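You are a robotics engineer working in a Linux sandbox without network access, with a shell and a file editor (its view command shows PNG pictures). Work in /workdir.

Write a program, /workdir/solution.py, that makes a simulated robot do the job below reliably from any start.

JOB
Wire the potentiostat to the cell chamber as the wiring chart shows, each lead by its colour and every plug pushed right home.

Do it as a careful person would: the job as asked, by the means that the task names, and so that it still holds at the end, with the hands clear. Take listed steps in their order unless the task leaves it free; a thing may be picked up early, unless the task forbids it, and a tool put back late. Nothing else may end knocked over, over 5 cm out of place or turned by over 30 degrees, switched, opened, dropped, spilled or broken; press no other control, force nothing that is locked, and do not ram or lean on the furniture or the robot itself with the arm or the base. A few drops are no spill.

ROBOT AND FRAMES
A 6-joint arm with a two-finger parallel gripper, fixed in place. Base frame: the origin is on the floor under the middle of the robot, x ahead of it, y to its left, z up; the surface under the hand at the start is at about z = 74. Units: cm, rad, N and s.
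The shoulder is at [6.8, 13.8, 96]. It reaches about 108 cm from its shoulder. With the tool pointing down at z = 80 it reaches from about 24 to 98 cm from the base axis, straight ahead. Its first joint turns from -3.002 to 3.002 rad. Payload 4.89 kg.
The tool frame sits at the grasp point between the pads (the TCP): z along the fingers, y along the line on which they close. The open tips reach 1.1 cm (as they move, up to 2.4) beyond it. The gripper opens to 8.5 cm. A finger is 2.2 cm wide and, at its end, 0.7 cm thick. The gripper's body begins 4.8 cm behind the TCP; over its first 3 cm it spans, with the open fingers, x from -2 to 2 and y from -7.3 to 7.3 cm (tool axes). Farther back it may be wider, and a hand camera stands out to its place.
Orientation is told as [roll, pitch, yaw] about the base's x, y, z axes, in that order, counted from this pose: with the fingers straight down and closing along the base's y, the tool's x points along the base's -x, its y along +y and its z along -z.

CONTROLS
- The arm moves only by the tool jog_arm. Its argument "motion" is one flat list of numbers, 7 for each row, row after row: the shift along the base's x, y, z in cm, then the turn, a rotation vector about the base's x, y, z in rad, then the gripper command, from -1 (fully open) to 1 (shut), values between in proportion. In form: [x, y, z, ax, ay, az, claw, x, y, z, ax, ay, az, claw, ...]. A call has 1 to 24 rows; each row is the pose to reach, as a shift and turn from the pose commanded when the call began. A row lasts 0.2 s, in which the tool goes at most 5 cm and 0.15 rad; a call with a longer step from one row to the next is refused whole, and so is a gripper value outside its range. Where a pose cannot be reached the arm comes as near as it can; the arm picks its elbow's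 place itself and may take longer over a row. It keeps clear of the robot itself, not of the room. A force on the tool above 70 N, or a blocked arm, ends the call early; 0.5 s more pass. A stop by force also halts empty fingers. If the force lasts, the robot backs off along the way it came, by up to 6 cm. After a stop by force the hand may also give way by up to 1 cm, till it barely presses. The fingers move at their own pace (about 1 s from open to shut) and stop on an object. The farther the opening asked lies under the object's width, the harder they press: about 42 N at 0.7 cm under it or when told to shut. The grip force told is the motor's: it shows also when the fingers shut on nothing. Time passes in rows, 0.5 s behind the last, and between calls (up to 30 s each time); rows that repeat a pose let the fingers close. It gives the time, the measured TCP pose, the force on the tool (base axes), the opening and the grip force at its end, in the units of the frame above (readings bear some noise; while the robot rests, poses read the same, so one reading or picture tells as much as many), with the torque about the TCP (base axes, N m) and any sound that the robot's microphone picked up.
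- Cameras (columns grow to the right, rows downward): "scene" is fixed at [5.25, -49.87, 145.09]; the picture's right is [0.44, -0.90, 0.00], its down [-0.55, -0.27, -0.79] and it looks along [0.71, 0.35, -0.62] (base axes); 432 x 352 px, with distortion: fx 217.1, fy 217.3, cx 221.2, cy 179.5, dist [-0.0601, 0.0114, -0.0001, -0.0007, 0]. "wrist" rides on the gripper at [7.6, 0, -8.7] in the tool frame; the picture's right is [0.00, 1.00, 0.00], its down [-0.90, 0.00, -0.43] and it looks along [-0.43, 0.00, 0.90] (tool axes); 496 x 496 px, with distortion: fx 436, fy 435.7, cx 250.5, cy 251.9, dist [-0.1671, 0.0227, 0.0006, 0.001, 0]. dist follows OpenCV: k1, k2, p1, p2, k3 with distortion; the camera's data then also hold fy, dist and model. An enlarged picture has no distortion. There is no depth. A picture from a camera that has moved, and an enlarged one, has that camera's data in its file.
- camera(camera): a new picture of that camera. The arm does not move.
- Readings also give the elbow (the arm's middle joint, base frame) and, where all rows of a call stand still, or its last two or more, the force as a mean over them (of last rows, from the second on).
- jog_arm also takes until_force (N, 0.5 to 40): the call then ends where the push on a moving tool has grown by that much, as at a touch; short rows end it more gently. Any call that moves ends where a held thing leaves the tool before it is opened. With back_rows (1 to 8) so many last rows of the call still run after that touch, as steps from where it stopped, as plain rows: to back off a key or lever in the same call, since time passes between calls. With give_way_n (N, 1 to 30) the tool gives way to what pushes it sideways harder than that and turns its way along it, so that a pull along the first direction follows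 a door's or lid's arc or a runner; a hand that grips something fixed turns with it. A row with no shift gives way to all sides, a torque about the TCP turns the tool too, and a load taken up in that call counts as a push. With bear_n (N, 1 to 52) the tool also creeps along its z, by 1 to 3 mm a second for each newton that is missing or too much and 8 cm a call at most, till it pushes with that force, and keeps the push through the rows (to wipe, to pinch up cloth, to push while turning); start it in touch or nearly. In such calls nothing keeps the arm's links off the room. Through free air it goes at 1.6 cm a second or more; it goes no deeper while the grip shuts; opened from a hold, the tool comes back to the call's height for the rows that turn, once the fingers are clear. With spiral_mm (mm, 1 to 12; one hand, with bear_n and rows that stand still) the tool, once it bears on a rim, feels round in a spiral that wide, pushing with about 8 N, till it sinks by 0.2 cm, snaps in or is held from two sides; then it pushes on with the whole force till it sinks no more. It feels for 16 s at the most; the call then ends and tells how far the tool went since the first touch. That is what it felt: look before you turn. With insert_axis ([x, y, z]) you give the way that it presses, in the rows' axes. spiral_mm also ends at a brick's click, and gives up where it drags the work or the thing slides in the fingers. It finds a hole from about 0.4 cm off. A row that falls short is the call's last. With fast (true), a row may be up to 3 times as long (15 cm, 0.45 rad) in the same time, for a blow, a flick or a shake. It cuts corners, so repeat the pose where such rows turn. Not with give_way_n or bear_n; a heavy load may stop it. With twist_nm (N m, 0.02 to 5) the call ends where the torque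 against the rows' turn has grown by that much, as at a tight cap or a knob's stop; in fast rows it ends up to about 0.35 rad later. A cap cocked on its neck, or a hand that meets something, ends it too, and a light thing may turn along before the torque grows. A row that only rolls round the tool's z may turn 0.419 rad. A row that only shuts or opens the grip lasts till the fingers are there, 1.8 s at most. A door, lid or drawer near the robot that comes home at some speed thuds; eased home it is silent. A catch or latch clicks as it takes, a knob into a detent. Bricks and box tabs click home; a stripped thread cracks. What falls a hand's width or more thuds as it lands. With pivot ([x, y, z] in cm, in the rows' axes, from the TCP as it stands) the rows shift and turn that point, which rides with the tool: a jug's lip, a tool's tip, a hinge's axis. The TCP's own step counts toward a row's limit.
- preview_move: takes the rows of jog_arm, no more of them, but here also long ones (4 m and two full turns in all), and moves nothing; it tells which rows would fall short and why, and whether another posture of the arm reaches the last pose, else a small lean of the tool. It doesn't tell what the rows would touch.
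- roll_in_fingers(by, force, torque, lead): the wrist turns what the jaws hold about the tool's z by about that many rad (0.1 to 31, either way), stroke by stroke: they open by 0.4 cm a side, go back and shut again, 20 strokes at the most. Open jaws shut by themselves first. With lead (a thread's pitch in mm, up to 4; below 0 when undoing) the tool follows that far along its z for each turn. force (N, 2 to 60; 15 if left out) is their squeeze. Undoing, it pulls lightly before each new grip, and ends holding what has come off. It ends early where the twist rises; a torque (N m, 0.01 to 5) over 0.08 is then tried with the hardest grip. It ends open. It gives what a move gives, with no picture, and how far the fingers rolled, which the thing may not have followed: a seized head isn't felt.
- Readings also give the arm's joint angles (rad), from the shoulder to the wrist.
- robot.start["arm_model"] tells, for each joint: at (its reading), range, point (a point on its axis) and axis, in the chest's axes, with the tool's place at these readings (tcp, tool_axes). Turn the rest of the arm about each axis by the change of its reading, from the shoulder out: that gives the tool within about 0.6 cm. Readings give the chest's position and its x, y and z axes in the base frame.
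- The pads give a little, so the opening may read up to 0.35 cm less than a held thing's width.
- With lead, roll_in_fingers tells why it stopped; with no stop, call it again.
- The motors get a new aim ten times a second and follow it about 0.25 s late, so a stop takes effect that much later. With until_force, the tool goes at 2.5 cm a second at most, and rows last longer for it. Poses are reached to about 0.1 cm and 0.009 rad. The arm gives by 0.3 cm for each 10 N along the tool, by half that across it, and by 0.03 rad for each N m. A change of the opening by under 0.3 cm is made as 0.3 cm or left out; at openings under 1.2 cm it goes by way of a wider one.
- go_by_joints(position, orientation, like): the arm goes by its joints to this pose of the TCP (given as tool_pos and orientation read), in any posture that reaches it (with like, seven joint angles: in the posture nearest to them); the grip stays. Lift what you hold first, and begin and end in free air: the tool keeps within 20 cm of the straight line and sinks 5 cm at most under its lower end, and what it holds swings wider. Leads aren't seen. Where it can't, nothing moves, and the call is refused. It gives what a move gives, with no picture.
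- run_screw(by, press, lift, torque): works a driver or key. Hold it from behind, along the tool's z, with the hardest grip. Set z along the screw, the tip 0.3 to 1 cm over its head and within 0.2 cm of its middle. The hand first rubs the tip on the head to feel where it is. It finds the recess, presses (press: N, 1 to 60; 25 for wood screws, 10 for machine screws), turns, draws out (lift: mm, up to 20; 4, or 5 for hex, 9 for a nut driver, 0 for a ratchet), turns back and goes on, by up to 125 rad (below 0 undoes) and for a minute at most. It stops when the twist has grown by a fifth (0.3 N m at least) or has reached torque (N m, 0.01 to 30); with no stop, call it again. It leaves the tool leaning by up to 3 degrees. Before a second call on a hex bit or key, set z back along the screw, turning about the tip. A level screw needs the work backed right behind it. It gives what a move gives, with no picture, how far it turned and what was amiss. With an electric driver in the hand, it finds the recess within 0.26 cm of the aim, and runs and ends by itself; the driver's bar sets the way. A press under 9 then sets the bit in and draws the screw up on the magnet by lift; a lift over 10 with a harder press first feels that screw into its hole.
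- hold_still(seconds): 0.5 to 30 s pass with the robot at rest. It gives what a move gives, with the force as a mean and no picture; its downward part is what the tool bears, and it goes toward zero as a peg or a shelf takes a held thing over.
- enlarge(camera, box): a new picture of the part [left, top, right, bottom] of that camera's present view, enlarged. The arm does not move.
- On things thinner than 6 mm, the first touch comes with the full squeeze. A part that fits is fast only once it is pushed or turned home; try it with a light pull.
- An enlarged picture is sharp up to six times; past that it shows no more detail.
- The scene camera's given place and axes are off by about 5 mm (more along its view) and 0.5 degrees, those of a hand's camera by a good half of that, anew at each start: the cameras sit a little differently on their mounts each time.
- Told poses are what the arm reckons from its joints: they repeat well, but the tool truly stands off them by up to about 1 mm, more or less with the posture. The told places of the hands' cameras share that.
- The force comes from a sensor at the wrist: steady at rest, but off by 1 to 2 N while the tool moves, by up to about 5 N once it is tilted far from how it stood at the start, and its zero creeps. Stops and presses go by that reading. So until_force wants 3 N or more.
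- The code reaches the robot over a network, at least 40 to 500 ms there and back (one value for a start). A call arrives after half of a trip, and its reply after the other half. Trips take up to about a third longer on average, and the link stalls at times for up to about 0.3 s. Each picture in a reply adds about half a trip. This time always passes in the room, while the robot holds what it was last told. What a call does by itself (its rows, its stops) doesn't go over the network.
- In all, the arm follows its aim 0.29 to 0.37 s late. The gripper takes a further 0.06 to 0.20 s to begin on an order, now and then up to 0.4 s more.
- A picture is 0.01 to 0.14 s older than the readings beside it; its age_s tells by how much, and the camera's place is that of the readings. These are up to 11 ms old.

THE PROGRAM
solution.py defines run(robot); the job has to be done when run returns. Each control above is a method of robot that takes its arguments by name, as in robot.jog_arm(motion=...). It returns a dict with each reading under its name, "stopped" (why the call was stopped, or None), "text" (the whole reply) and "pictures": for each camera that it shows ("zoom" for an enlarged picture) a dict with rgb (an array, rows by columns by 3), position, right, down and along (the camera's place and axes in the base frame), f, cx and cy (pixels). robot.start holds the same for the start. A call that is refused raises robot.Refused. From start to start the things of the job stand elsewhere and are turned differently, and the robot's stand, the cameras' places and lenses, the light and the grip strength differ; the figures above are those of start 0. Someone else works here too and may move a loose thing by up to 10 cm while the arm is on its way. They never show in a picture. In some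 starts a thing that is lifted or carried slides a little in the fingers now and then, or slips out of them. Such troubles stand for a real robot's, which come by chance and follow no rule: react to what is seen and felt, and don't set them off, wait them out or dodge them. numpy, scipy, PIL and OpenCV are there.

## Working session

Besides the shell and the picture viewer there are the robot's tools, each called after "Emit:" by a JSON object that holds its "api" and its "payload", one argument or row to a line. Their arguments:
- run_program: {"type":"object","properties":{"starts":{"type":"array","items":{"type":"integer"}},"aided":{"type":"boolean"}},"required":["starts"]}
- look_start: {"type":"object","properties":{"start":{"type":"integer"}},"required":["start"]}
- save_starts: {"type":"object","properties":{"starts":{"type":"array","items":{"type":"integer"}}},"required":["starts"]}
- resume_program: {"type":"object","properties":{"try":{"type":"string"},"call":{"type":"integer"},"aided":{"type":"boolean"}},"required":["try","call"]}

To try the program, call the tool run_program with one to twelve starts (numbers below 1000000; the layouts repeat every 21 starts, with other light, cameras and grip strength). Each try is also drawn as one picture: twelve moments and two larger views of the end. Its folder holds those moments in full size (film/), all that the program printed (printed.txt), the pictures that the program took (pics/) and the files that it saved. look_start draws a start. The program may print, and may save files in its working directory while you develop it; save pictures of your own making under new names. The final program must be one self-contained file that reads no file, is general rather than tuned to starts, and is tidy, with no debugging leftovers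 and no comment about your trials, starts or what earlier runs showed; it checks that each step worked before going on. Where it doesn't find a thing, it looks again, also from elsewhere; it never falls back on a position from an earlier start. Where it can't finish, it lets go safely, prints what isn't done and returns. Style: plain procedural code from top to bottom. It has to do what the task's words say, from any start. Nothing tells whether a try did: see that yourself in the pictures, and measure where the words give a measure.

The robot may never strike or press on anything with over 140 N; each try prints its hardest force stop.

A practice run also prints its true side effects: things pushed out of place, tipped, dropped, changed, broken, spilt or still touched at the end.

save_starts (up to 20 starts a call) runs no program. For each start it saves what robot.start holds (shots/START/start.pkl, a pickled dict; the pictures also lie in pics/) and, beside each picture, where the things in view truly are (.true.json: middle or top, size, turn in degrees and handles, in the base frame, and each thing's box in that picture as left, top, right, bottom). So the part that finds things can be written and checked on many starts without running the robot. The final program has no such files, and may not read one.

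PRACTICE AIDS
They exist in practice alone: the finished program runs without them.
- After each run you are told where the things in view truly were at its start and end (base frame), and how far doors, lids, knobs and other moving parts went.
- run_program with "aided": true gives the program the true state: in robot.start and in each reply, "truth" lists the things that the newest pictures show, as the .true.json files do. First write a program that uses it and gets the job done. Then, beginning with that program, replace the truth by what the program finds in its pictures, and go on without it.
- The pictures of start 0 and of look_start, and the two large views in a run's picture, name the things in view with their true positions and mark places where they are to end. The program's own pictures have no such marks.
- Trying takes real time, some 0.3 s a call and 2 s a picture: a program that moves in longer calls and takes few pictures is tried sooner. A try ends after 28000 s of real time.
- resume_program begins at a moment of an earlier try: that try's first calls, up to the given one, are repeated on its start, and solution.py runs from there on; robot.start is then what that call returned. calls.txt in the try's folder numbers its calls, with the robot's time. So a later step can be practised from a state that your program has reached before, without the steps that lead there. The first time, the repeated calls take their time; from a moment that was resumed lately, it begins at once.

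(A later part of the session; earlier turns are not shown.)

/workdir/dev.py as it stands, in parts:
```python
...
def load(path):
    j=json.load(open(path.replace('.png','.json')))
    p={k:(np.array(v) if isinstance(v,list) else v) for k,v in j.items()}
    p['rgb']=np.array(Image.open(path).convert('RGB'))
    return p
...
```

Emit:
{"api": "run_program", "payload": {
  "starts": [125,126,127,131,133,134,136,139,140,143,163,165]
}}

```text
start 125: the program ran to its end; ended at 846 s after 406 calls; force stops 0; side effects: none; picture: runs/032_start125/film.png
truly, at the start (base frame, cm): yellow lead middle [59.8, 72.1, 74.2]; yellow plug middle [45.1, 67.3, 74.6], turned -64.0 degrees; yellow plug middle [47.1, 63.4, 74.6], turned -64.0 degrees; blue lead middle [57.3, 59.0, 74.2]; blue plug middle [43.6, 52.1, 74.6], turned -55.0 degrees; blue plug middle [46.1, 48.5, 74.6], turned -55.0 degrees; red lead middle [59.9, 30.0, 74.2]; red plug middle [46.3, 37.2, 74.6], turned -110.0 degrees; red plug middle [44.8, 33.0, 74.6], turned -110.0 degrees; white lead middle [51.1, -12.1, 74.2]; white plug middle [36.3, -7.5, 74.6], turned -98.0 degrees; white plug middle [36.0, -11.9, 74.6], turned -98.0 degrees; green lead middle [60.2, -17.0, 74.3]; green plug middle [47.5, -25.5, 74.6], turned -53.0 degrees; green plug middle [49.4, -27.7, 74.6], turned -49.0 degrees; cell chamber middle [61.4, 3.6, 77.9], turned -94.0 degrees
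truly, at the end (base frame, cm): yellow lead middle [42.6, 8.7, 75.0]; yellow plug middle [55.0, 19.5, 77.0], turned 85.0 degrees; yellow plug middle [54.6, -3.1, 77.0], turned 85.0 degrees; blue lead middle [42.2, 17.1, 75.9]; blue plug middle [55.2, 4.1, 77.0], turned 86.0 degrees; blue plug middle [56.0, 30.3, 77.0], turned -92.0 degrees; red lead middle [40.7, 17.9, 75.0]; red plug middle [55.7, 11.2, 77.0], turned 85.0 degrees; red plug middle [55.3, 23.1, 77.0], turned 85.0 degrees; white lead middle [41.4, 18.9, 76.1]; white plug middle [55.4, 7.6, 77.0], turned -95.0 degrees; white plug middle [55.7, 26.7, 77.0], turned 85.0 degrees; green lead middle [43.7, 18.6, 76.2]; green plug middle [54.9, 0.5, 77.0], turned -95.0 degrees; green plug middle [56.3, 33.9, 77.0], turned 85.0 degrees; cell chamber middle [61.4, 3.6, 77.9], turned -94.0 degrees
Done: all ten plugs are home.

start 126: the program ran to its end; ended at 1040 s after 449 calls; force stops 0; side effects: none; picture: runs/032_start126/film.png
truly, at the start (base frame, cm): yellow lead middle [58.1, 58.0, 74.2]; yellow plug middle [43.6, 52.7, 74.6], turned -62.0 degrees; yellow plug middle [45.7, 48.9, 74.6], turned -62.0 degrees; blue lead middle [67.9, 44.0, 74.2]; blue plug middle [52.6, 44.1, 74.6], turned -82.0 degrees; blue plug middle [53.2, 39.7, 74.6], turned -82.0 degrees; red lead middle [66.1, 26.7, 74.2]; red plug middle [51.8, 24.0, 74.6], turned -85.0 degrees; red plug middle [52.2, 19.6, 74.6], turned -85.0 degrees; white lead middle [66.7, -26.7, 74.3]; white plug middle [55.2, -16.5, 74.6], turned -124.0 degrees; white plug middle [52.9, -20.2, 74.6], turned -122.0 degrees; green lead middle [69.9, -23.4, 74.4]; green plug middle [56.7, -31.4, 74.6], turned -50.0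 degrees; green plug middle [59.7, -34.7, 74.6], turned -48.0 degrees; potentiostat middle [73.4, 16.9, 77.6], turned -85.0 degrees
truly, at the end (base frame, cm): yellow lead middle [50.7, -1.5, 75.9]; yellow plug middle [61.7, -13.6, 77.0], turned 83.0 degrees; yellow plug middle [67.3, 9.1, 77.0], turned -85.0 degrees; blue lead middle [52.7, 7.5, 75.6]; blue plug middle [66.4, 19.9, 77.0], turned 95.0 degrees; blue plug middle [62.6, -6.4, 77.0], turned 82.0 degrees; red lead middle [50.9, 5.1, 75.1]; red plug middle [63.6, 0.7, 77.0], turned 83.0 degrees; red plug middle [67.0, 12.7, 77.0], turned 95.0 degrees; white lead middle [50.7, 8.6, 75.1]; white plug middle [63.1, -2.8, 77.0], turned 83.0 degrees; white plug middle [66.7, 16.3, 77.0], turned 95.0 degrees; green lead middle [52.5, 7.1, 75.9]; green plug middle [62.2, -10.0, 77.0], turned 83.0 degrees; green plug middle [66.1, 23.5, 77.0], turned 91.0 degrees; cell chamber middle [68.9, -7.2, 77.9], turned -97.0 degrees
Done: all ten plugs are home.

start 127: the program ran to its end; ended at 796 s after 390 calls; force stops 0; side effects: none; picture: runs/032_start127/film.png
truly, at the start (base frame, cm): yellow lead middle [71.6, 54.7, 74.2]; yellow plug middle [59.3, 63.9, 74.6], turned -118.0 degrees; yellow plug middle [57.2, 60.0, 74.6], turned -118.0 degrees; blue lead middle [64.5, 48.9, 74.2]; blue plug middle [49.8, 53.4, 74.6], turned -99.0 degrees; blue plug middle [49.1, 49.0, 74.6], turned -99.0 degrees; red lead middle [70.8, 32.0, 74.2]; red plug middle [55.4, 33.0, 74.6], turned -85.0 degrees; red plug middle [55.8, 28.6, 74.6], turned -85.0 degrees; white lead middle [66.0, -20.7, 74.2]; white plug middle [55.6, -9.4, 74.6], turned -129.0 degrees; white plug middle [52.8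, -12.8, 74.6], turned -129.0 degrees; green lead middle [55.1, -2.5, 74.2]; green plug middle [41.7, -10.1, 74.6], turned -52.0 degrees; green plug middle [44.4, -13.6, 74.6], turned -52.0 degrees; potentiostat middle [70.4, 27.3, 77.6], turned -76.0 degrees
truly, at the end (base frame, cm): yellow lead middle [51.3, 6.4, 76.2]; yellow plug middle [64.6, -3.6, 77.0], turned 81.0 degrees; yellow plug middle [65.6, 18.7, 77.0], turned -75.0 degrees; blue lead middle [52.4, 15.2, 75.8]; blue plug middle [62.9, 29.2, 77.0], turned 104.0 degrees; blue plug middle [65.7, 3.5, 77.0], turned 81.0 degrees; red lead middle [51.5, 13.6, 74.9]; red plug middle [66.8, 10.6, 77.0], turned 82.0 degrees; red plug middle [64.7, 22.2, 77.0], turned 104.0 degrees; white lead middle [55.2, 13.5, 75.8]; white plug middle [63.8, 25.7, 77.0], turned 104.0 degrees; white plug middle [66.3, 7.1, 77.0], turned -98.0 degrees; green lead middle [51.1, 15.4, 75.2]; green plug middle [65.2, 0.0, 77.0], turned 81.0 degrees; green plug middle [62.0, 32.6, 77.0], turned 104.0 degrees; cell chamber middle [72.0, 2.6, 77.9], turned -99.0 degrees
Done: all ten plugs are home.

start 131: the program ran to its end; ended at 1251 s after 546 calls; force stops 0; side effects: none; picture: runs/032_start131/film.png
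truly, at the start (base frame, cm): yellow lead middle [79.0, 55.1, 74.2]; blue lead middle [62.2, 48.7, 74.2]; red plug middle [58.2, 28.9, 74.6], turned -82.0 degrees; white lead middle [60.1, -14.1, 74.6]; white plug middle [51.9, -4.7, 74.6], turned -66.0 degrees; white plug middle [53.7, -8.7, 74.6], turned -66.0 degrees; green lead middle [62.8, -14.5, 74.2]; green plug middle [47.7, -17.5, 74.6], turned -70.0 degrees; green plug middle [49.2, -21.6, 74.6], turned -70.0 degrees; cell chamber middle [66.7, -2.6, 77.9], turned -106.0 degrees
truly, at the end (base frame, cm): yellow lead middle [48.4, 6.0, 76.5]; yellow plug middle [54.9, -2.9, 77.0], turned 53.0 degrees; yellow plug middle [64.8, 13.3, 77.0], turned 94.0 degrees; blue lead middle [49.0, 18.9, 75.2]; blue plug middle [59.2, 2.8, 77.0], turned 53.0 degrees; blue plug middle [64.1, 24.1, 77.0], turned 94.0 degrees; red lead middle [50.8, 11.1, 76.4]; red plug middle [63.6, 8.6, 77.0], turned 53.0 degrees; red plug middle [64.6, 16.9, 77.0], turned -86.0 degrees; white lead middle [51.8, 10.8, 75.2]; white plug middle [64.4, 20.5, 77.0], turned 94.0 degrees; white plug middle [61.4, 5.7, 77.0], turned -127.0 degrees; green lead middle [51.2, 11.8, 76.6]; green plug middle [57.1, 0.0, 77.0], turned -126.0 degrees; cell chamber middle [64.3, -1.0, 77.9], turned -127.0 degrees; potentiostat middle [71.2, 20.9, 77.6], turned -86.0 degrees
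Done: all ten plugs are home.

start 133: the program ran to its end; ended at 876 s after 391 calls; force stops 0; side effects: none; picture: runs/032_start133/film.png
truly, at the start (base frame, cm): yellow lead middle [80.3, 56.7, 74.2]; yellow plug middle [66.6, 63.7, 74.6], turned -109.0 degrees; yellow plug middle [65.2, 59.6, 74.6], turned -109.0 degrees; blue lead middle [61.3, 41.4, 74.2]; blue plug middle [46.1, 39.5, 74.6], turned -75.0 degrees; blue plug middle [47.2, 35.3, 74.6], turned -75.0 degrees; red lead middle [68.7, 30.8, 74.2]; red plug middle [54.0, 26.4, 74.6], turned -65.0 degrees; red plug middle [55.9, 22.4, 74.6], turned -65.0 degrees; white lead middle [73.0, -7.2, 74.2]; white plug middle [57.7, -8.9, 74.6], turned -76.0 degrees; white plug middle [58.8, -13.1, 74.6], turned -76.0 degrees; green lead middle [65.6, -19.4, 74.2]; green plug middle [50.3, -21.2, 74.6], turned -75.0 degrees; green plug middle [51.5, -25.5, 74.6], turned -75.0 degrees
truly, at the end (base frame, cm): yellow lead middle [54.9, 1.1, 75.7]; yellow plug middle [67.7, -9.7, 77.0], turned 90.0 degrees; yellow plug middle [70.2, 11.9, 77.0], turned -88.0 degrees; blue lead middle [57.1, 10.4, 75.6]; blue plug middle [69.9, 22.7, 77.0], turned 92.0 degrees; blue plug middle [67.7, -2.5, 77.0], turned 90.0 degrees; red lead middle [54.8, 10.2, 75.0]; red plug middle [70.1, 15.5, 77.0], turned 92.0 degrees; red plug middle [67.7, 4.7, 77.0], turned 90.0 degrees; white lead middle [54.5, 10.9, 75.3]; white plug middle [67.7, 1.1, 77.0], turned 90.0 degrees; white plug middle [70.0, 19.1, 77.0], turned 92.0 degrees; green lead middle [56.5, 10.6, 75.2]; green plug middle [67.7, -6.1, 77.0], turned 90.0 degrees; green plug middle [69.7, 26.3, 77.0], turned 92.0 degrees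; cell chamber middle [74.0, -2.5, 77.9], turned -90.0 degrees
Done: all ten plugs are home.

start 134: the program ran to its end; ended at 957 s after 390 calls; force stops 0; side effects: none; picture: runs/032_start134/film.png
truly, at the start (base frame, cm): yellow lead middle [68.7, 40.7, 74.2]; yellow plug middle [57.1, 50.9, 74.6], turned -123.0 degrees; yellow plug middle [54.7, 47.3, 74.6], turned -123.0 degrees; blue lead middle [51.0, 35.1, 74.2]; blue plug middle [39.1, 44.8, 74.6], turned -121.0 degrees; blue plug middle [36.9, 41.0, 74.6], turned -121.0 degrees; red lead middle [70.0, 28.2, 74.2]; red plug middle [54.8, 25.9, 74.6], turned -73.0 degrees; red plug middle [56.0, 21.7, 74.7], turned -72.0 degrees; white lead middle [51.7, -5.9, 74.2]; white plug middle [37.1, -10.7, 74.6], turned -64.0 degrees; white plug middle [39.0, -14.6, 74.6], turned -64.0 degrees; green lead middle [53.6, -30.8, 74.2]; green plug middle [41.8, -21.0, 74.6], turned -122.0 degrees; green plug middle [39.5, -24.7, 74.6], turned -122.0 degrees; cell chamber middle [64.8, -6.9, 77.9], turned -94.0 degrees
truly, at the end (base frame, cm): yellow lead middle [46.3, 0.4, 76.2]; yellow plug middle [58.0, -13.6, 77.0], turned 85.0 degrees; yellow plug middle [61.7, 11.3, 77.0], turned -99.0 degrees; blue lead middle [48.2, 8.9, 76.3]; blue plug middle [58.6, -6.4, 77.0], turned 85.0 degrees; blue plug middle [63.4, 22.0, 77.0], turned -99.0 degrees; red lead middle [49.7, 11.1, 75.5]; red plug middle [62.3, 14.8, 77.0], turned 81.0 degrees; red plug middle [59.1, 0.8, 77.0], turned 86.0 degrees; white lead middle [47.0, 9.6, 75.8]; white plug middle [58.8, -2.8, 77.0], turned -95.0 degrees; white plug middle [62.9, 18.4, 77.0], turned 81.0 degrees; green lead middle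 [50.2, 10.0, 76.3]; green plug middle [64.0, 25.5, 77.0], turned 81.0 degrees; green plug middle [58.3, -10.0, 77.0], turned -94.0 degrees; cell chamber middle [64.8, -6.9, 77.9], turned -94.0 degrees
Done: all ten plugs are home.

start 136: the program ran to its end; ended at 824 s after 393 calls; force stops 0; side effects: none; picture: runs/032_start136/film.png
truly, at the start (base frame, cm): yellow lead middle [73.2, 60.0, 74.2]; yellow plug middle [59.0, 65.8, 74.6], turned -104.0 degrees; yellow plug middle [57.9, 61.6, 74.6], turned -104.0 degrees; blue lead middle [63.3, 45.9, 74.2]; blue plug middle [48.3, 49.2, 74.6], turned -94.0 degrees; blue plug middle [47.9, 44.8, 74.6], turned -94.0 degrees; red lead middle [68.0, 30.0, 74.2]; red plug middle [53.3, 34.4, 74.6], turned -98.0 degrees; red plug middle [52.6, 30.0, 74.6], turned -98.0 degrees; white lead middle [62.7, -22.4, 74.2]; white plug middle [48.6, -16.2, 74.6], turned -106.0 degrees; white plug middle [47.5, -20.5, 74.6], turned -105.0 degrees; green lead middle [70.2, -25.2, 74.4]; green plug middle [55.2, -29.3, 74.6], turned -67.0 degrees; green plug middle [57.6, -33.5, 74.6], turned -68.0 degrees
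truly, at the end (base frame, cm): yellow lead middle [47.4, 1.7, 75.0]; yellow plug middle [61.4, 11.8, 77.0], turned 111.0 degrees; yellow plug middle [58.5, -9.9, 77.0], turned 76.0 degrees; blue lead middle [45.2, 7.6, 75.3]; blue plug middle [60.2, -2.9, 77.0], turned 76.0 degrees; blue plug middle [57.5, 21.9, 77.0], turned 111.0 degrees; red lead middle [47.7, 9.5, 75.4]; red plug middle [62.0, 4.0, 77.0], turned 76.0 degrees; red plug middle [60.1, 15.1, 77.0], turned 111.0 degrees; white lead middle [46.7, 8.2, 75.4]; white plug middle [58.8, 18.5, 77.0], turned 111.0 degrees; white plug middle [61.1, 0.6, 77.0], turned 76.0 degrees; green lead middle [45.1, 8.8, 75.6]; green plug middle [59.3, -6.4, 77.0], turned 76.0 degrees; green plug middle [56.2, 25.2, 77.0], turned 111.0 degrees; cell chamber middle [66.3, -4.5, 77.9], turned -104.0 degrees
Done: all ten plugs are home.

start 139: the program ran to its end; ended at 818 s after 391 calls; force stops 0; side effects: none; picture: runs/032_start139/film.png
truly, at the start (base frame, cm): yellow lead middle [73.1, 67.0, 74.2]; yellow plug middle [59.0, 60.8, 74.6], turned -58.0 degrees; yellow plug middle [61.3, 57.0, 74.6], turned -58.0 degrees; blue lead middle [61.3, 47.7, 74.3]; blue plug middle [48.9, 56.7, 74.6], turned -118.0 degrees; blue plug middle [46.8, 52.8, 74.6], turned -118.0 degrees; red lead middle [62.9, 39.9, 74.3]; red plug middle [48.1, 42.8, 74.6], turned -94.0 degrees; red plug middle [47.3, 38.5, 74.6], turned -92.0 degrees; white lead middle [74.5, -11.2, 74.2]; white plug middle [59.2, -12.3, 74.6], turned -78.0 degrees; white plug middle [60.1, -16.6, 74.6], turned -78.0 degrees; green lead middle [76.1, -34.2, 74.2]; green plug middle [61.9, -28.2, 74.6], turned -105.0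 degrees; cell chamber middle [67.1, 2.1, 77.9], turned -98.0 degrees; potentiostat middle [67.5, 24.6, 77.6], turned -93.0 degrees
truly, at the end (base frame, cm): yellow lead middle [46.2, 6.9, 75.9]; yellow plug middle [59.9, -4.2, 77.0], turned 82.0 degrees; yellow plug middle [60.4, 17.7, 77.0], turned -92.0 degrees; blue lead middle [49.5, 15.9, 76.8]; blue plug middle [60.9, 2.9, 77.0], turned -98.0 degrees; blue plug middle [60.9, 28.5, 77.0], turned 88.0 degrees; red lead middle [46.5, 15.9, 75.0]; red plug middle [61.8, 10.0, 77.0], turned 82.0 degrees; red plug middle [60.6, 21.3, 77.0], turned 87.0 degrees; white lead middle [47.0, 17.9, 75.2]; white plug middle [61.3, 6.5, 77.0], turned 82.0 degrees; white plug middle [60.7, 24.9, 77.0], turned 87.0 degrees; green lead middle [48.6, 16.1, 75.5]; green plug middle [61.0, 32.1, 77.0], turned 87.0 degrees; green plug middle [60.4, -0.6, 77.0], turned -98.0 degrees; cell chamber middle [67.1, 2.1, 77.9], turned -98.0 degrees
Done: all ten plugs are home.

start 140: the program ran to its end; ended at 908 s after 392 calls; force stops 0; side effects: none; picture: runs/032_start140/film.png
truly, at the start (base frame, cm): yellow lead middle [59.7, 57.9, 74.2]; blue lead middle [57.2, 48.7, 74.2]; red lead middle [50.9, 14.8, 74.2]; red plug middle [37.3, 22.0, 74.6], turned -126.0 degrees; white lead middle [60.9, -20.7, 74.2]; white plug middle [46.1, -16.4, 74.6], turned -98.0 degrees; white plug middle [45.5, -20.7, 74.6], turned -98.0 degrees; green lead middle [70.0, -32.7, 74.2]; green plug middle [55.1, -36.4, 74.6], turned -68.0 degrees; green plug middle [56.7, -40.4, 74.6], turned -68.0 degrees; cell chamber middle [65.9, -6.1, 77.9], turned -91.0 degrees
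truly, at the end (base frame, cm): yellow lead middle [48.0, -1.8, 75.0]; yellow plug middle [60.9, 9.7, 77.0], turned 96.0 degrees; yellow plug middle [59.5, -13.3, 77.0], turned 89.0 degrees; blue lead middle [46.3, 6.9, 75.4]; blue plug middle [59.8, 20.4, 77.0], turned -84.0 degrees; blue plug middle [59.6, -6.1, 77.0], turned 89.0 degrees; red lead middle [45.6, 5.6, 75.8]; red plug middle [59.7, 1.1, 77.0], turned 89.0 degrees; red plug middle [60.5, 13.3, 77.0], turned -84.0 degrees; white lead middle [47.0, 7.3, 75.4]; white plug middle [60.2, 16.8, 77.0], turned 96.0 degrees; white plug middle [59.7, -2.5, 77.0], turned 89.0 degrees; green lead middle [47.4, 7.2, 75.7]; green plug middle [59.6, -9.7, 77.0], turned 89.0 degrees; cell chamber middle [65.9, -6.1, 77.9], turned -91.0 degrees; wiring chart middle [86.6, 1.9, 90.2], turned -90.0 degrees
Done: all ten plugs are home.

start 143: the program ran to its end; ended at 879 s after 393 calls; force stops 0; side effects: none; picture: runs/032_start143/film.png
truly, at the start (base frame, cm): yellow lead middle [71.1, 67.8, 74.2]; yellow plug middle [56.3, 72.0, 74.6], turned -97.0 degrees; yellow plug middle [55.7, 67.6, 74.6], turned -97.0 degrees; blue lead middle [56.0, 53.7, 74.2]; blue plug middle [42.9, 61.7, 74.6], turned -114.0 degrees; blue plug middle [41.2, 57.7, 74.6], turned -114.0 degrees; red lead middle [64.6, 43.6, 74.2]; red plug middle [49.5, 46.8, 74.6], turned -94.0 degrees; red plug middle [49.2, 42.4, 74.6], turned -94.0 degrees; white lead middle [68.4, 3.6, 74.2]; white plug middle [53.1, 4.1, 74.6], turned -84.0 degrees; white plug middle [53.5, -0.3, 74.6], turned -84.0 degrees; green lead middle [61.8, -14.2, 74.2]; green plug middle [48.3, -21.5, 74.6], turned -54.0 degrees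; green plug middle [50.9, -25.0, 74.6], turned -54.0 degrees; cell chamber middle [67.0, 8.8, 77.9], turned -88.0 degrees
truly, at the end (base frame, cm): yellow lead middle [48.4, 9.9, 76.2]; yellow plug middle [61.1, 1.4, 77.0], turned 92.0 degrees; yellow plug middle [63.1, 23.0, 77.0], turned -60.0 degrees; blue lead middle [45.9, 17.9, 75.7]; blue plug middle [57.7, 32.4, 77.0], turned -60.0 degrees; blue plug middle [60.8, 8.6, 77.0], turned 92.0 degrees; red lead middle [47.0, 17.8, 74.8]; red plug middle [60.6, 15.8, 77.0], turned 92.0 degrees; red plug middle [61.3, 26.2, 77.0], turned 120.0 degrees; white lead middle [49.5, 15.5, 77.1]; white plug middle [59.5, 29.3, 77.0], turned 120.0 degrees; white plug middle [60.7, 12.2, 77.0], turned 83.0 degrees; green lead middle [45.8, 18.1, 75.2]; green plug middle [61.0, 5.0, 77.0], turned 92.0 degrees; green plug middle [56.0, 35.5, 77.0], turned 120.0 degrees; cell chamber middle [67.1, 8.8, 77.9], turned -88.0 degrees
Done: all ten plugs are home.

start 163: the program ran to its end; ended at 964 s after 391 calls; force stops 0; side effects: none; picture: runs/032_start163/film.png
truly, at the start (base frame, cm): yellow lead middle [72.3, 53.2, 74.2]; yellow plug middle [57.2, 56.5, 74.6], turned -94.0 degrees; yellow plug middle [57.0, 52.1, 74.6], turned -94.0 degrees; blue lead middle [58.5, 55.5, 74.3]; blue plug middle [43.5, 57.2, 74.6], turned -95.0 degrees; blue plug middle [43.1, 52.8, 74.6], turned -95.0 degrees; red lead middle [54.3, 43.0, 74.2]; red plug middle [39.1, 41.1, 74.6], turned -75.0 degrees; red plug middle [40.2, 36.9, 74.6], turned -75.0 degrees; white lead middle [57.1, -4.0, 74.2]; white plug middle [43.1, 1.9, 74.6], turned -78.0 degrees; white plug middle [44.0, -2.4,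 74.6], turned -78.0 degrees; green lead middle [56.6, -13.1, 74.2]; green plug middle [41.0, -14.1, 74.6], turned -65.0 degrees; green plug middle [42.9, -18.1, 74.6], turned -65.0 degrees
truly, at the end (base frame, cm): yellow lead middle [46.4, 16.2, 75.0]; yellow plug middle [62.8, 22.4, 77.0], turned 98.0 degrees; yellow plug middle [52.2, 1.9, 77.0], turned 67.0 degrees; blue lead middle [46.5, 23.2, 75.5]; blue plug middle [61.2, 33.1, 77.0], turned 98.0 degrees; blue plug middle [55.0, 8.6, 77.0], turned 67.0 degrees; red lead middle [45.5, 22.5, 75.1]; red plug middle [57.8, 15.2, 77.0], turned 67.0 degrees; red plug middle [62.3, 26.0, 77.0], turned 98.0 degrees; white lead middle [47.2, 27.1, 74.9]; white plug middle [56.4, 11.9, 77.0], turned 67.0 degrees; white plug middle [61.7, 29.5, 77.0], turned 98.0 degrees; green lead middle [46.7, 22.8, 75.7]; green plug middle [60.7, 36.6, 77.0], turned 98.0 degrees; green plug middle [53.6, 5.2, 77.0], turned 67.0 degrees; cell chamber middle [60.8, 6.1, 77.9], turned -113.0 degrees
Done: all ten plugs are home.

start 165: the program ran to its end; ended at 882 s after 400 calls; force stops 0; side effects: none; picture: runs/032_start165/film.png
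truly, at the start (base frame, cm): yellow lead middle [73.8, 57.4, 74.4]; yellow plug middle [61.6, 66.8, 74.6], turned -116.0 degrees; yellow plug middle [59.2, 62.6, 74.6], turned -117.0 degrees; blue lead middle [75.7, 58.4, 74.3]; blue plug middle [60.8, 57.1, 74.6], turned -83.0 degrees; blue plug middle [61.1, 53.0, 74.6], turned -83.0 degrees; red lead middle [78.6, 51.1, 74.4]; red plug middle [64.1, 48.5, 74.6], turned -70.0 degrees; red plug middle [64.3, 43.9, 74.6], turned -69.0 degrees; white lead middle [63.4, -0.4, 74.2]; white plug middle [48.0, -0.2, 74.6], turned -83.0 degrees; white plug middle [48.6, -4.6, 74.6], turned -83.0 degrees; green lead middle [79.3, -23.4, 74.2]; green plug middle [64.3, -20.2, 74.6], turned -94.0 degrees; green plug middle [64.0, -24.6, 74.6], turned -94.0 degrees
truly, at the end (base frame, cm): yellow lead middle [47.4, 16.5, 74.9]; yellow plug middle [52.6, 2.8, 77.0], turned 84.0 degrees; yellow plug middle [67.7, 23.3, 77.0], turned 90.0 degrees; blue lead middle [47.9, 24.9, 75.1]; blue plug middle [53.3, 9.9, 77.0], turned 84.0 degrees; blue plug middle [67.7, 34.1, 77.0], turned 90.0 degrees; red lead middle [47.9, 26.4, 75.0]; red plug middle [54.0, 17.1, 77.0], turned 84.0 degrees; red plug middle [67.7, 26.9, 77.0], turned 90.0 degrees; white lead middle [48.1, 26.6, 75.0]; white plug middle [53.7, 13.5, 77.0], turned 84.0 degrees; white plug middle [67.7, 30.5, 77.0], turned 90.0 degrees; green lead middle [49.8, 23.5, 76.1]; green plug middle [67.7, 37.7, 77.0], turned 90.0 degrees; green plug middle [53.0, 6.3, 77.0], turned 84.0 degrees; cell chamber middle [59.6, 9.3, 77.9], turned -96.0 degrees
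Done: all ten plugs are home.
```

```bash
cd /workdir && cmp solution.py core.py && cmp solution.py runs/032_start131/solution.py && echo "solution.py is the file that ran" && cat > tmp/check32.py <<'EOF'
import numpy as np
# chamber: red, white, blue, green, yellow (I-, V-, V+, I+, CASE); potentiostat: green, blue, white, red, yellow
R={
125:([(55.7,11.2),(55.4,7.6),(55.2,4.1),(54.9,.5),(54.6,-3.1)],(61.4,3.6),[(56.3,33.9),(56.0,30.3),(55.7,26.7),(55.3,23.1),(55.0,19.5)],None),
126:([(63.6,.7),(63.1,-2.8),(62.6,-6.4),(62.2,-10.0),(61.7,-13.6)],(68.9,-7.2),[(66.1,23.5),(66.4,19.9),(66.7,16.3),(67.0,12.7),(67.3,9.1)],(73.4,16.9)),
127:([(66.8,10.6),(66.3,7.1),(65.7,3.5),(65.2,0),(64.6,-3.6)],(72.0,2.6),[(62.0,32.6),(62.9,29.2),(63.8,25.7),(64.7,22.2),(65.6,18.7)],(70.4,27.3)),
131:([(63.6,8.6),(61.4,5.7),(59.2,2.8),(57.1,0),(54.9,-2.9)],(64.3,-1.0),[None,(64.1,24.1),(64.4,20.5),(64.6,16.9),(64.8,13.3)],(71.2,20.9)),
133:([(67.7,4.7),(67.7,1.1),(67.7,-2.5),(67.7,-6.1),(67.7,-9.7)],(74.0,-2.5),[(69.7,26.3),(69.9,22.7),(70.0,19.1),(70.1,15.5),(70.2,11.9)],None),
134:([(59.1,.8),(58.8,-2.8),(58.6,-6.4),(58.3,-10.0),(58.0,-13.6)],(64.8,-6.9),[(64.0,25.5),(63.4,22.0),(62.9,18.4),(62.3,14.8),(61.7,11.3)],None),
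136:([(62.0,4.0),(61.1,.6),(60.2,-2.9),(59.3,-6.4),(58.5,-9.9)],(66.3,-4.5),[(56.2,25.2),(57.5,21.9),(58.8,18.5),(60.1,15.1),(61.4,11.8)],None),
139:([(61.8,10.0),(61.3,6.5),(60.9,2.9),(60.4,-.6),(59.9,-4.2)],(67.1,2.1),[(61.0,32.1),(60.9,28.5),(60.7,24.9),(60.6,21.3),(60.4,17.7)],(67.5,24.6)),
140:([(59.7,1.1),(59.7,-2.5),(59.6,-6.1),(59.6,-9.7),(59.5,-13.3)],(65.9,-6.1),[None,(59.8,20.4),(60.2,16.8),(60.5,13.3),(60.9,9.7)],None),
143:([(60.6,15.8),(60.7,12.2),(60.8,8.6),(61.0,5.0),(61.1,1.4)],(67.1,8.8),[(56.0,35.5),(57.7,32.4),(59.5,29.3),(61.3,26.2),(63.1,23.0)],None),
163:([(57.8,15.2),(56.4,11.9),(55.0,8.6),(53.6,5.2),(52.2,1.9)],(60.8,6.1),[(60.7,36.6),(61.2,33.1),(61.7,29.5),(62.3,26.0),(62.8,22.4)],None),
165:([(54.0,17.1),(53.7,13.5),(53.3,9.9),(53.0,6.3),(52.6,2.8)],(59.6,9.3),[(67.7,37.7),(67.7,34.1),(67.7,30.5),(67.7,26.9),(67.7,23.3)],None),
}
for s,(c,cm,p,pm) in R.items():
    line=str(s)
    for P,m,half in((c,cm,5.5),(p,pm,6.0)):
        k=[i for i,x in enumerate(P) if x]; X=np.array([P[i] for i in k]); t=np.array([3.6*(2-i) for i in k])
        d,o=np.polyfit(t,X,1); d/=np.linalg.norm(d); n=np.array([d[1],-d[0]])
        if m is None: line+='  | line dev %.2f (%d plugs, box not listed)'%(np.abs((X-o)@n).max(),len(k))
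        else: line+='  | out '+' '.join('%+.2f'%v for v in (np.array(m)-X)@n-half-0.8)+' side %.2f'%np.abs((X-m)@d-t).max()
    print(line)
EOF
python3 tmp/check32.py
python3 - <<'EOF'
import glob,os
from PIL import Image, ImageDraw
for s in (131,126):
    fs=sorted(glob.glob(f'/workdir/runs/032_start{s}/pics/*_zoom.png'))
    W=150; n=11
    sheet=Image.new('RGB',(W*n,W*((len(fs)+n-1)//n)))
    for k,f in enumerate(fs):
        im=Image.open(f).convert('RGB').resize((W,W)); ImageDraw.Draw(im).text((3,3),os.path.basename(f)[:3],fill=(255,255,0))
        sheet.paste(im,((k%n)*W,(k//n)*W))
    sheet.save(f'/workdir/tmp/z{s}.png'); print(s,len(fs))
EOF
```

```text
solution.py is the file that ran
125  | out -0.04 -0.02 -0.08 -0.05 -0.02 side 0.06  | line dev 0.04 (5 plugs, box not listed)
126  | out -0.02 +0.02 +0.05 -0.02 +0.01 side 0.08  | out -0.07 -0.07 -0.07 -0.07 -0.07 side 0.07
127  | out +0.06 +0.02 +0.06 +0.02 +0.06 side 0.09  | out +0.01 -0.01 -0.01 -0.00 +0.00 side 0.12
131  | out +0.05 +0.05 +0.06 +0.05 +0.05 side 0.06  | out +0.08 +0.01 +0.04 +0.07 side 0.05
133  | out +0.00 +0.00 -0.00 -0.00 -0.00 side 0.00  | line dev 0.04 (5 plugs, box not listed)
134  | out -0.04 -0.01 -0.08 -0.05 -0.02 side 0.05  | line dev 0.04 (5 plugs, box not listed)
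136  | out -0.05 -0.01 +0.01 +0.02 -0.06 side 0.07  | line dev 0.01 (5 plugs, box not listed)
139  | out -0.01 +0.03 -0.05 -0.01 +0.01 side 0.06  | out +0.01 -0.04 +0.01 -0.04 +0.01 side 0.02
140  | out -0.00 -0.05 -0.00 -0.05 -0.00 side 0.09  | line dev 0.03 (4 plugs, box not listed)
143  | out -0.06 -0.03 +0.00 -0.07 -0.04 side 0.03  | line dev 0.03 (5 plugs, box not listed)
163  | out -0.01 +0.00 +0.02 -0.01 +0.00 side 0.06  | line dev 0.04 (5 plugs, box not listed)
165  | out +0.03 -0.02 +0.03 -0.02 +0.03 side 0.05  | line dev 0.00 (5 plugs, box not listed)
131 68
126 59
```

View /workdir/runs/032_start131/film.png

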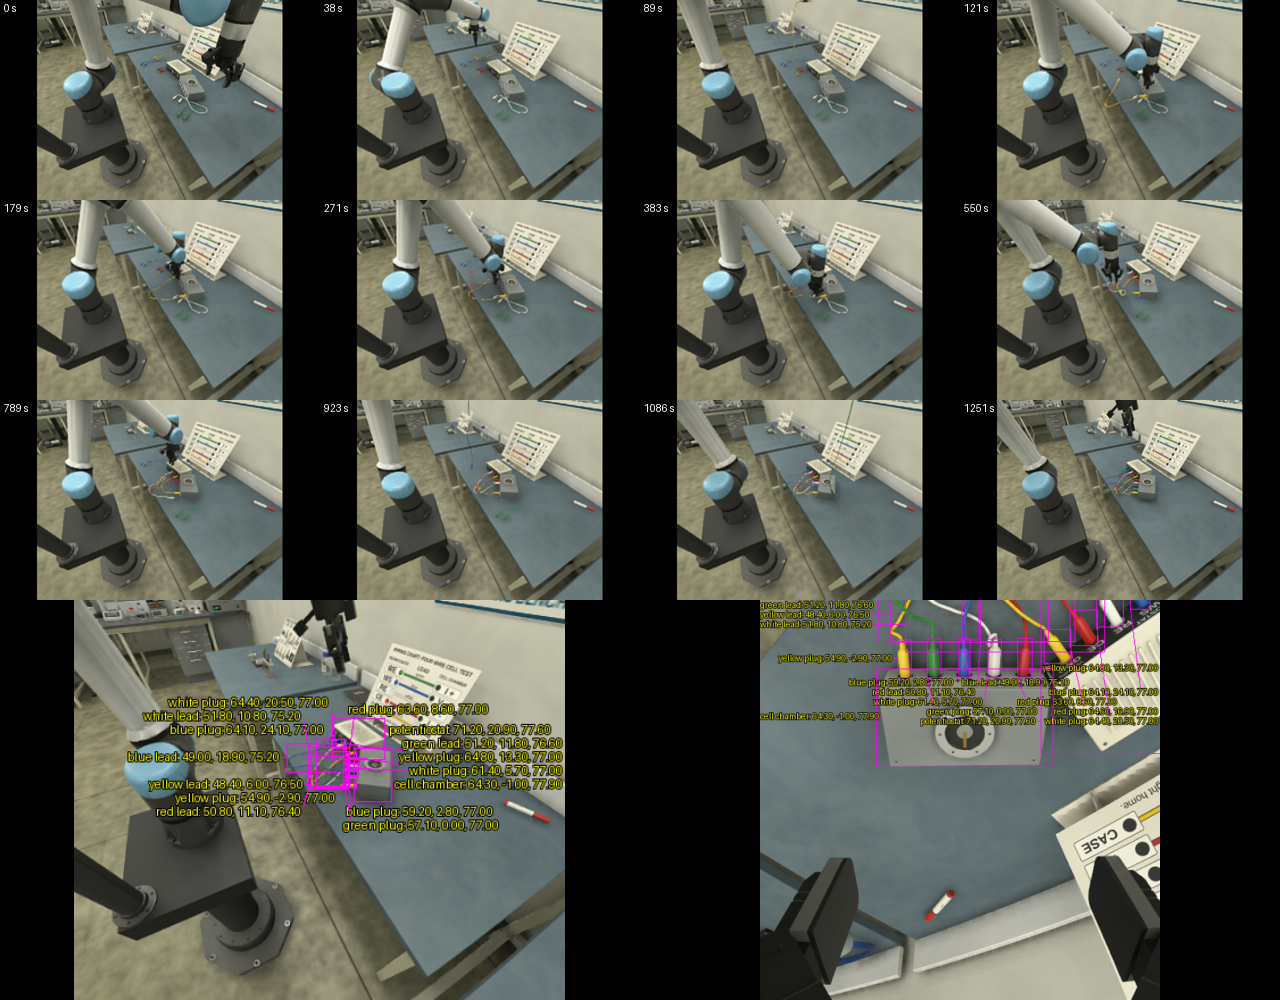

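View /workdir/tmp/z131.png

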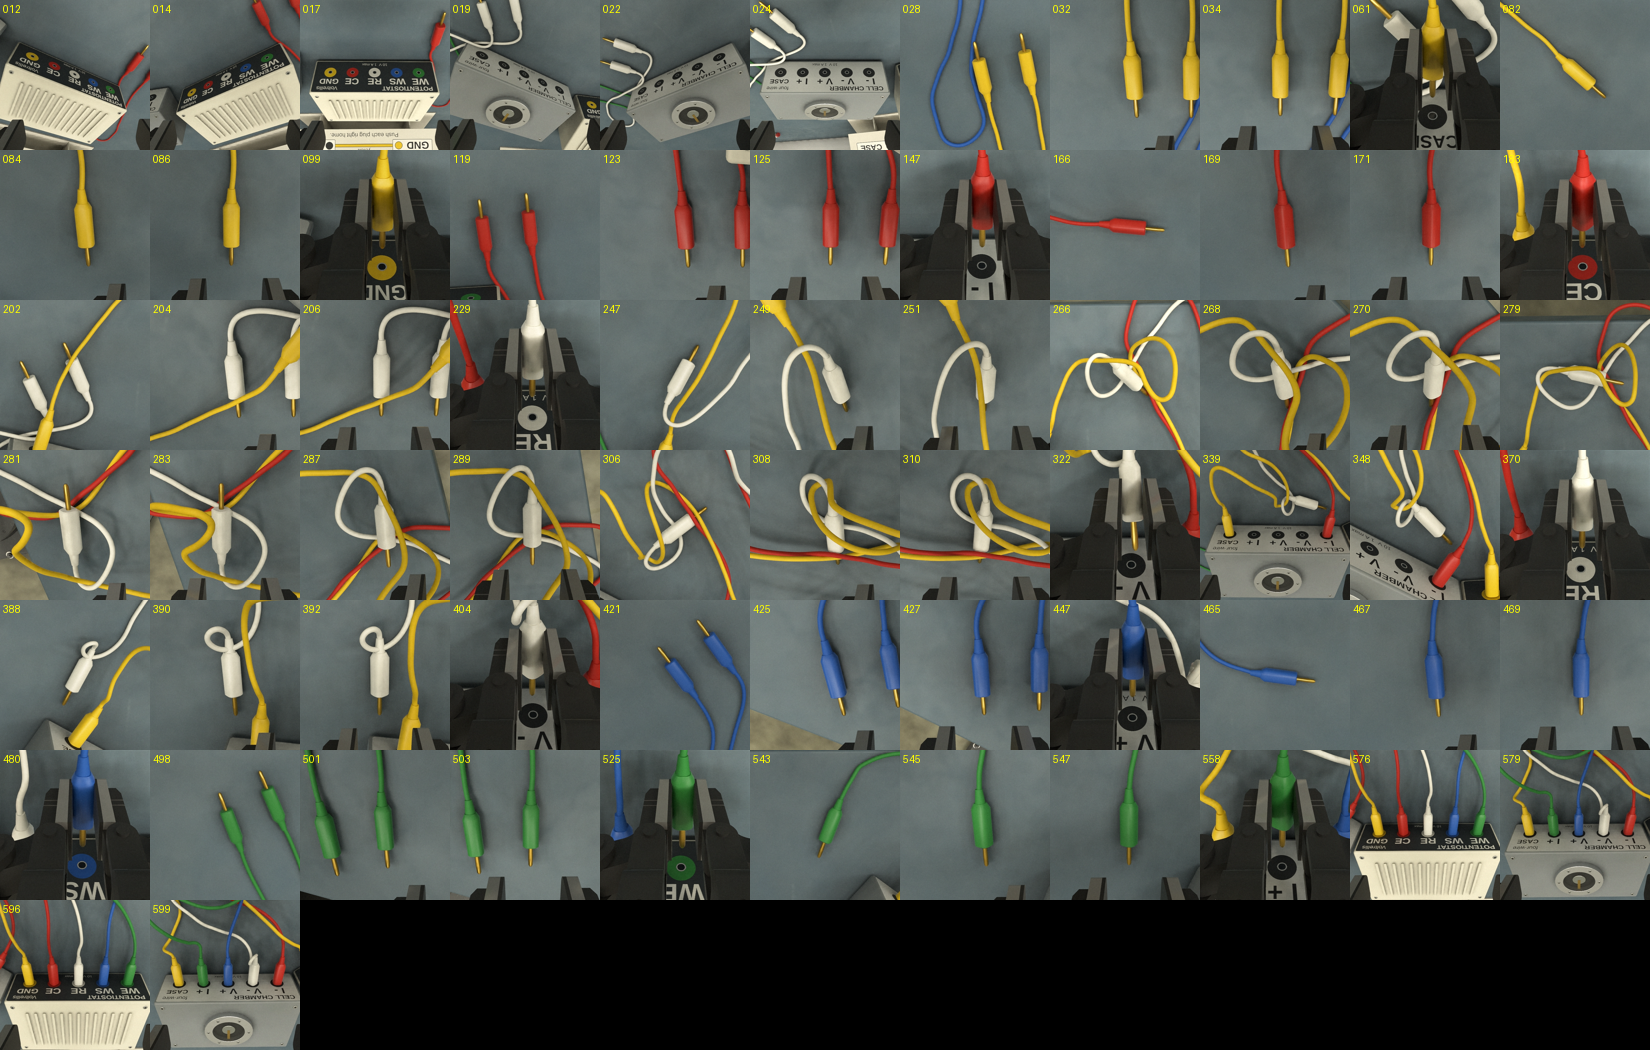

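View /workdir/tmp/z126.png

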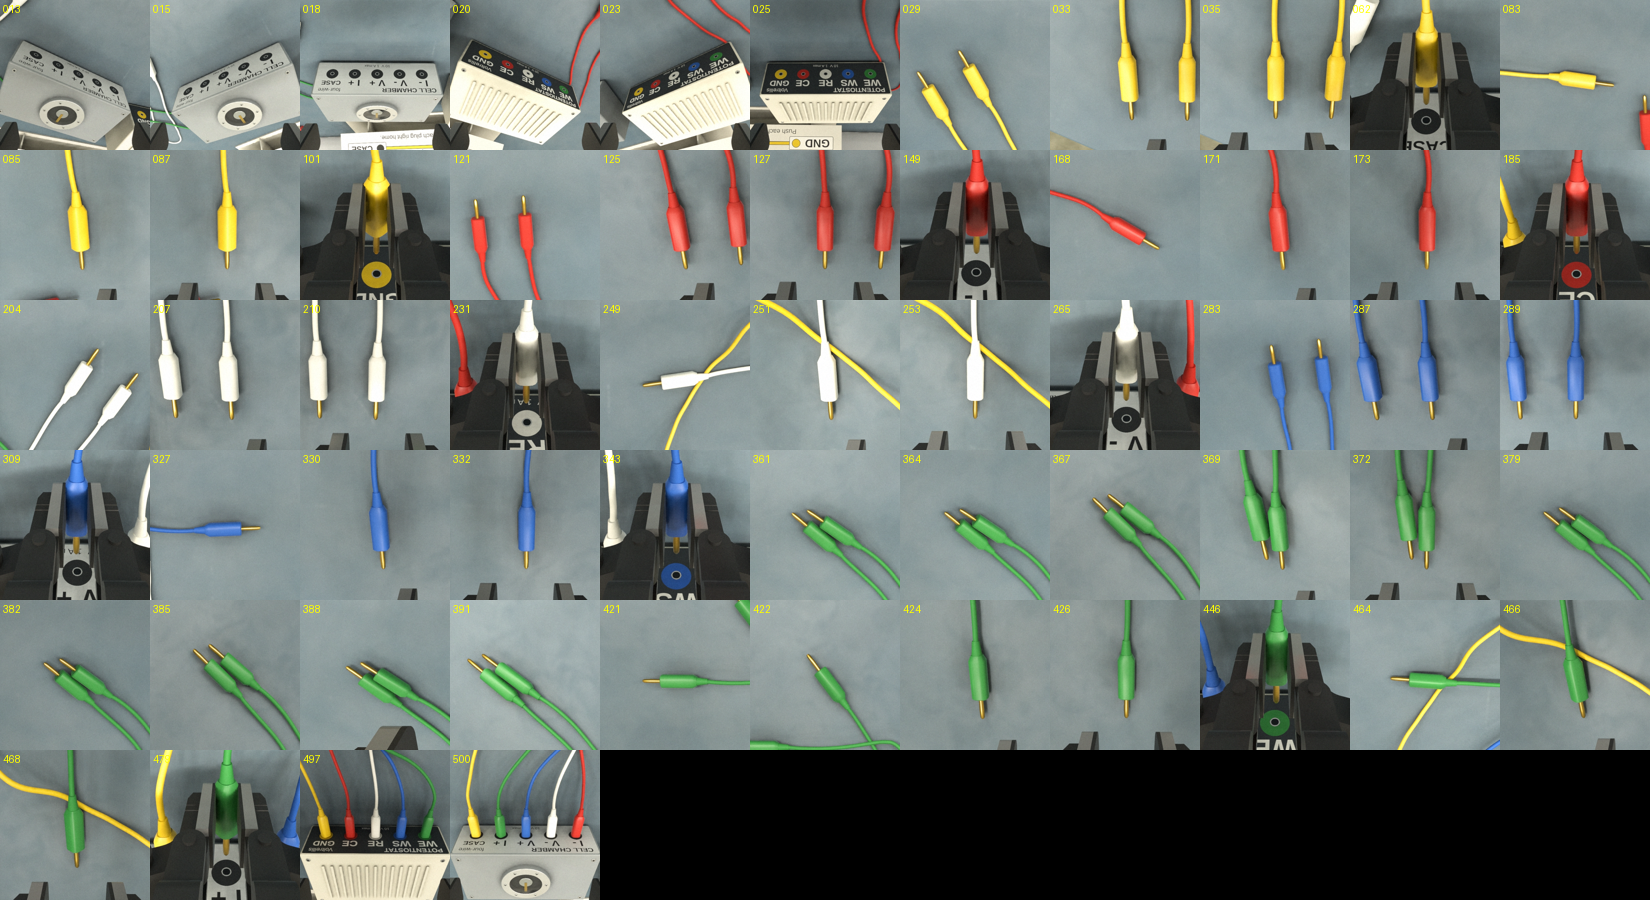

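```bash
cd /workdir && python3 - <<'EOF'
import glob
from PIL import Image, ImageDraw
S=[125,126,127,131,133,134,136,139,140,143,163,165]
W=520;H=290
sheet=Image.new('RGB',(3*W,4*H))
for k,s in enumerate(S):
    f=sorted(glob.glob(f'runs/032_start{s}/pics/*_zoom.png'))[-2]
    im=Image.open(f).convert('RGB').resize((W,W),Image.LANCZOS).crop((0,90,W,90+H))
    ImageDraw.Draw(im).text((6,6),f'start {s}',fill=(255,255,0)); sheet.paste(im,((k%3)*W,(k//3)*H))
sheet.save('tmp/last32.png')
EOF
```

```text
(no output)
```

View /workdir/tmp/last32.png

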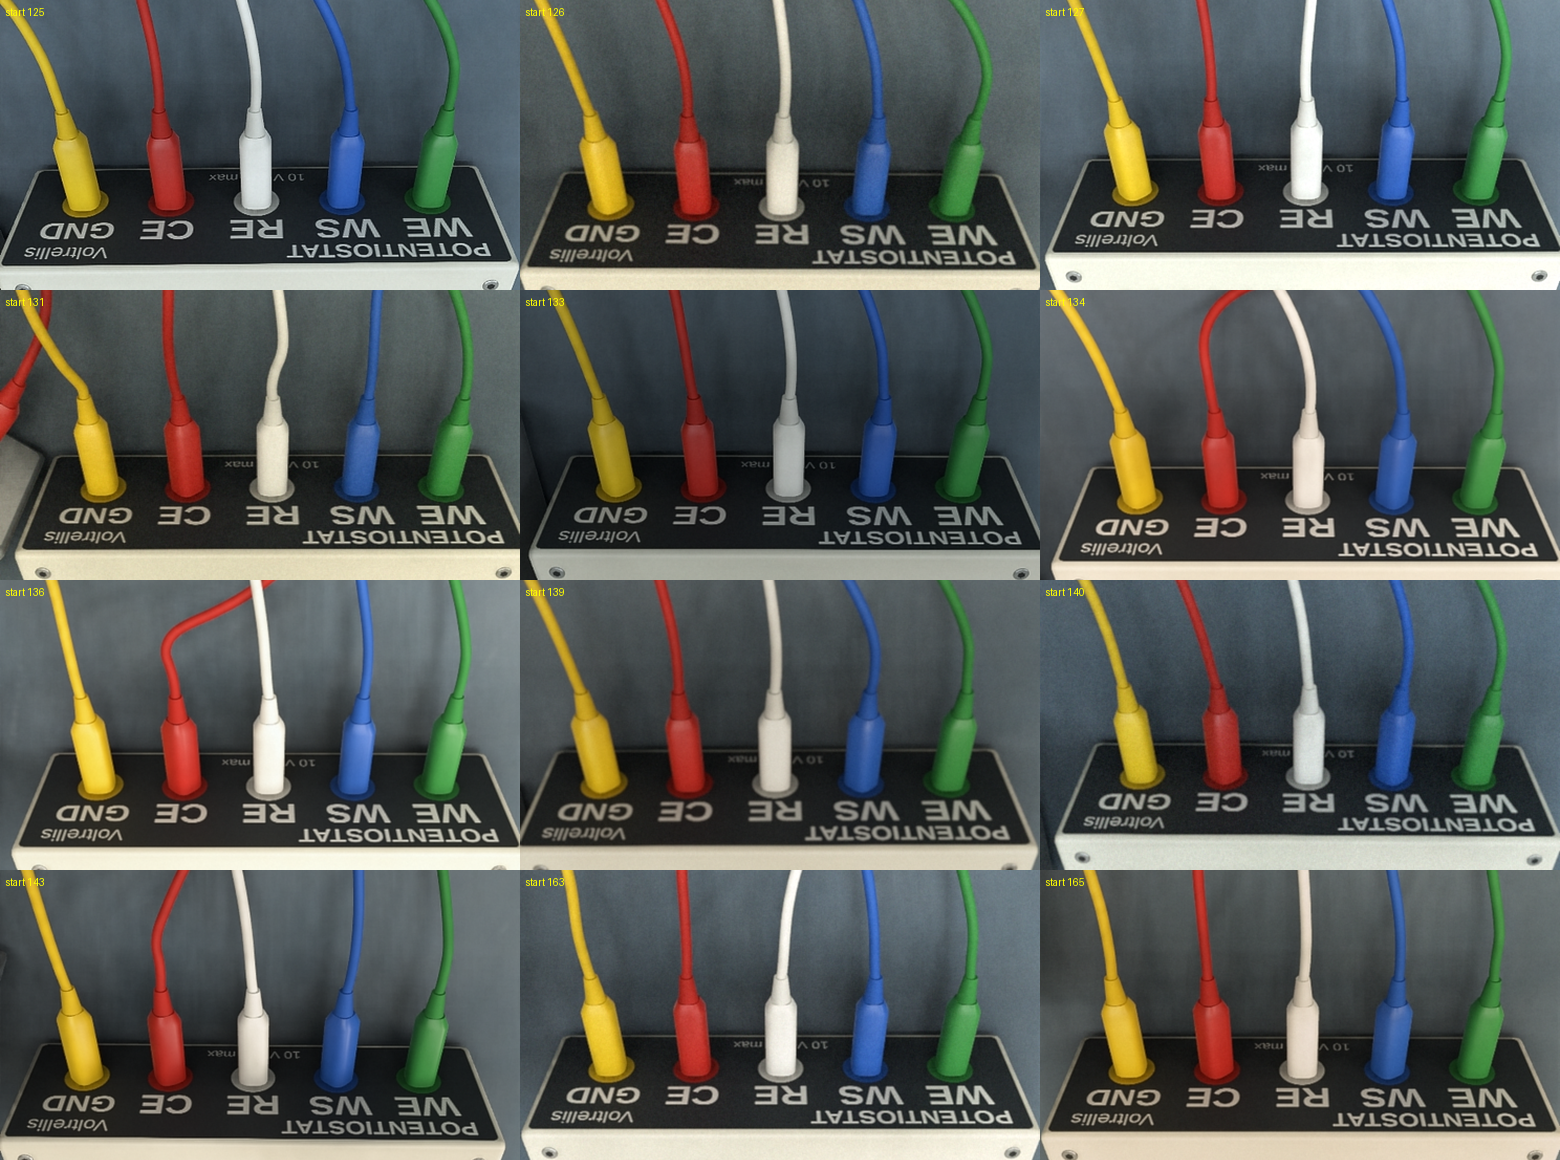

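```bash
cd /workdir && grep -nE "open\(|pickle|truth|sys\.|/workdir|print\(" solution.py; grep -niE "#.*(trial|layout|earlier run|start [0-9])" solution.py; awk 'length>120' solution.py | wc -l; python3 - <<'EOF'
import glob,json,re,numpy as np,os
from PIL import Image, ImageDraw
for f in glob.glob('shots/17/pics/*.true.json')+glob.glob('shots/17/*.true.json'):
    t=json.load(open(f)); t=t if isinstance(t,list) else next(v for v in t.values() if isinstance(v,list) and v and isinstance(v[0],dict))
    print([(x['name'],x.get('centre'),x.get('yaw')) for x in t if x['name']=='potentiostat'])
best={}
for d in sorted(glob.glob('runs/02[579]_start*')+glob.glob('runs/032_start*')+glob.glob('runs/018_start*')):
    s=int(d.split('start')[1]); best[s%21]=d
W=330;H=250
sheet=Image.new('RGB',(5*W,5*H))
for k,(lay,d) in enumerate(sorted(best.items())):
    fs=sorted(glob.glob(d+'/pics/*_wrist.png'))
    cand=[]
    for f in fs[-12:]+fs[:30]:
        a=np.array(Image.open(f).convert('RGB')).astype(int); lo=a[250:]
        j=json.load(open(f.replace('.png','.json')))
        if j['position'][0]>48 and j['along'][0]>-0.3: cand.append(((lo.min(-1)>0.8*np.percentile(a.min(-1),97)).mean()*(j['position'][0]-40),f))
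    f=max(cand)[1] if cand else fs[-1]
    im=Image.open(f).convert('RGB').rotate(180).crop((0,0,496,376)).resize((W,H),Image.LANCZOS)
    ImageDraw.Draw(im).text((4,4),f'layout {lay}',fill=(255,0,255)); sheet.paste(im,((k%5)*W,(k//5)*H))
sheet.save('tmp/charts.png'); print(len(best))
EOF
```

```text
1163:    print('Not done: ' + '; '.join(undone) if undone else 'Done: all ten plugs are home.')
0
[]
[]
21
```

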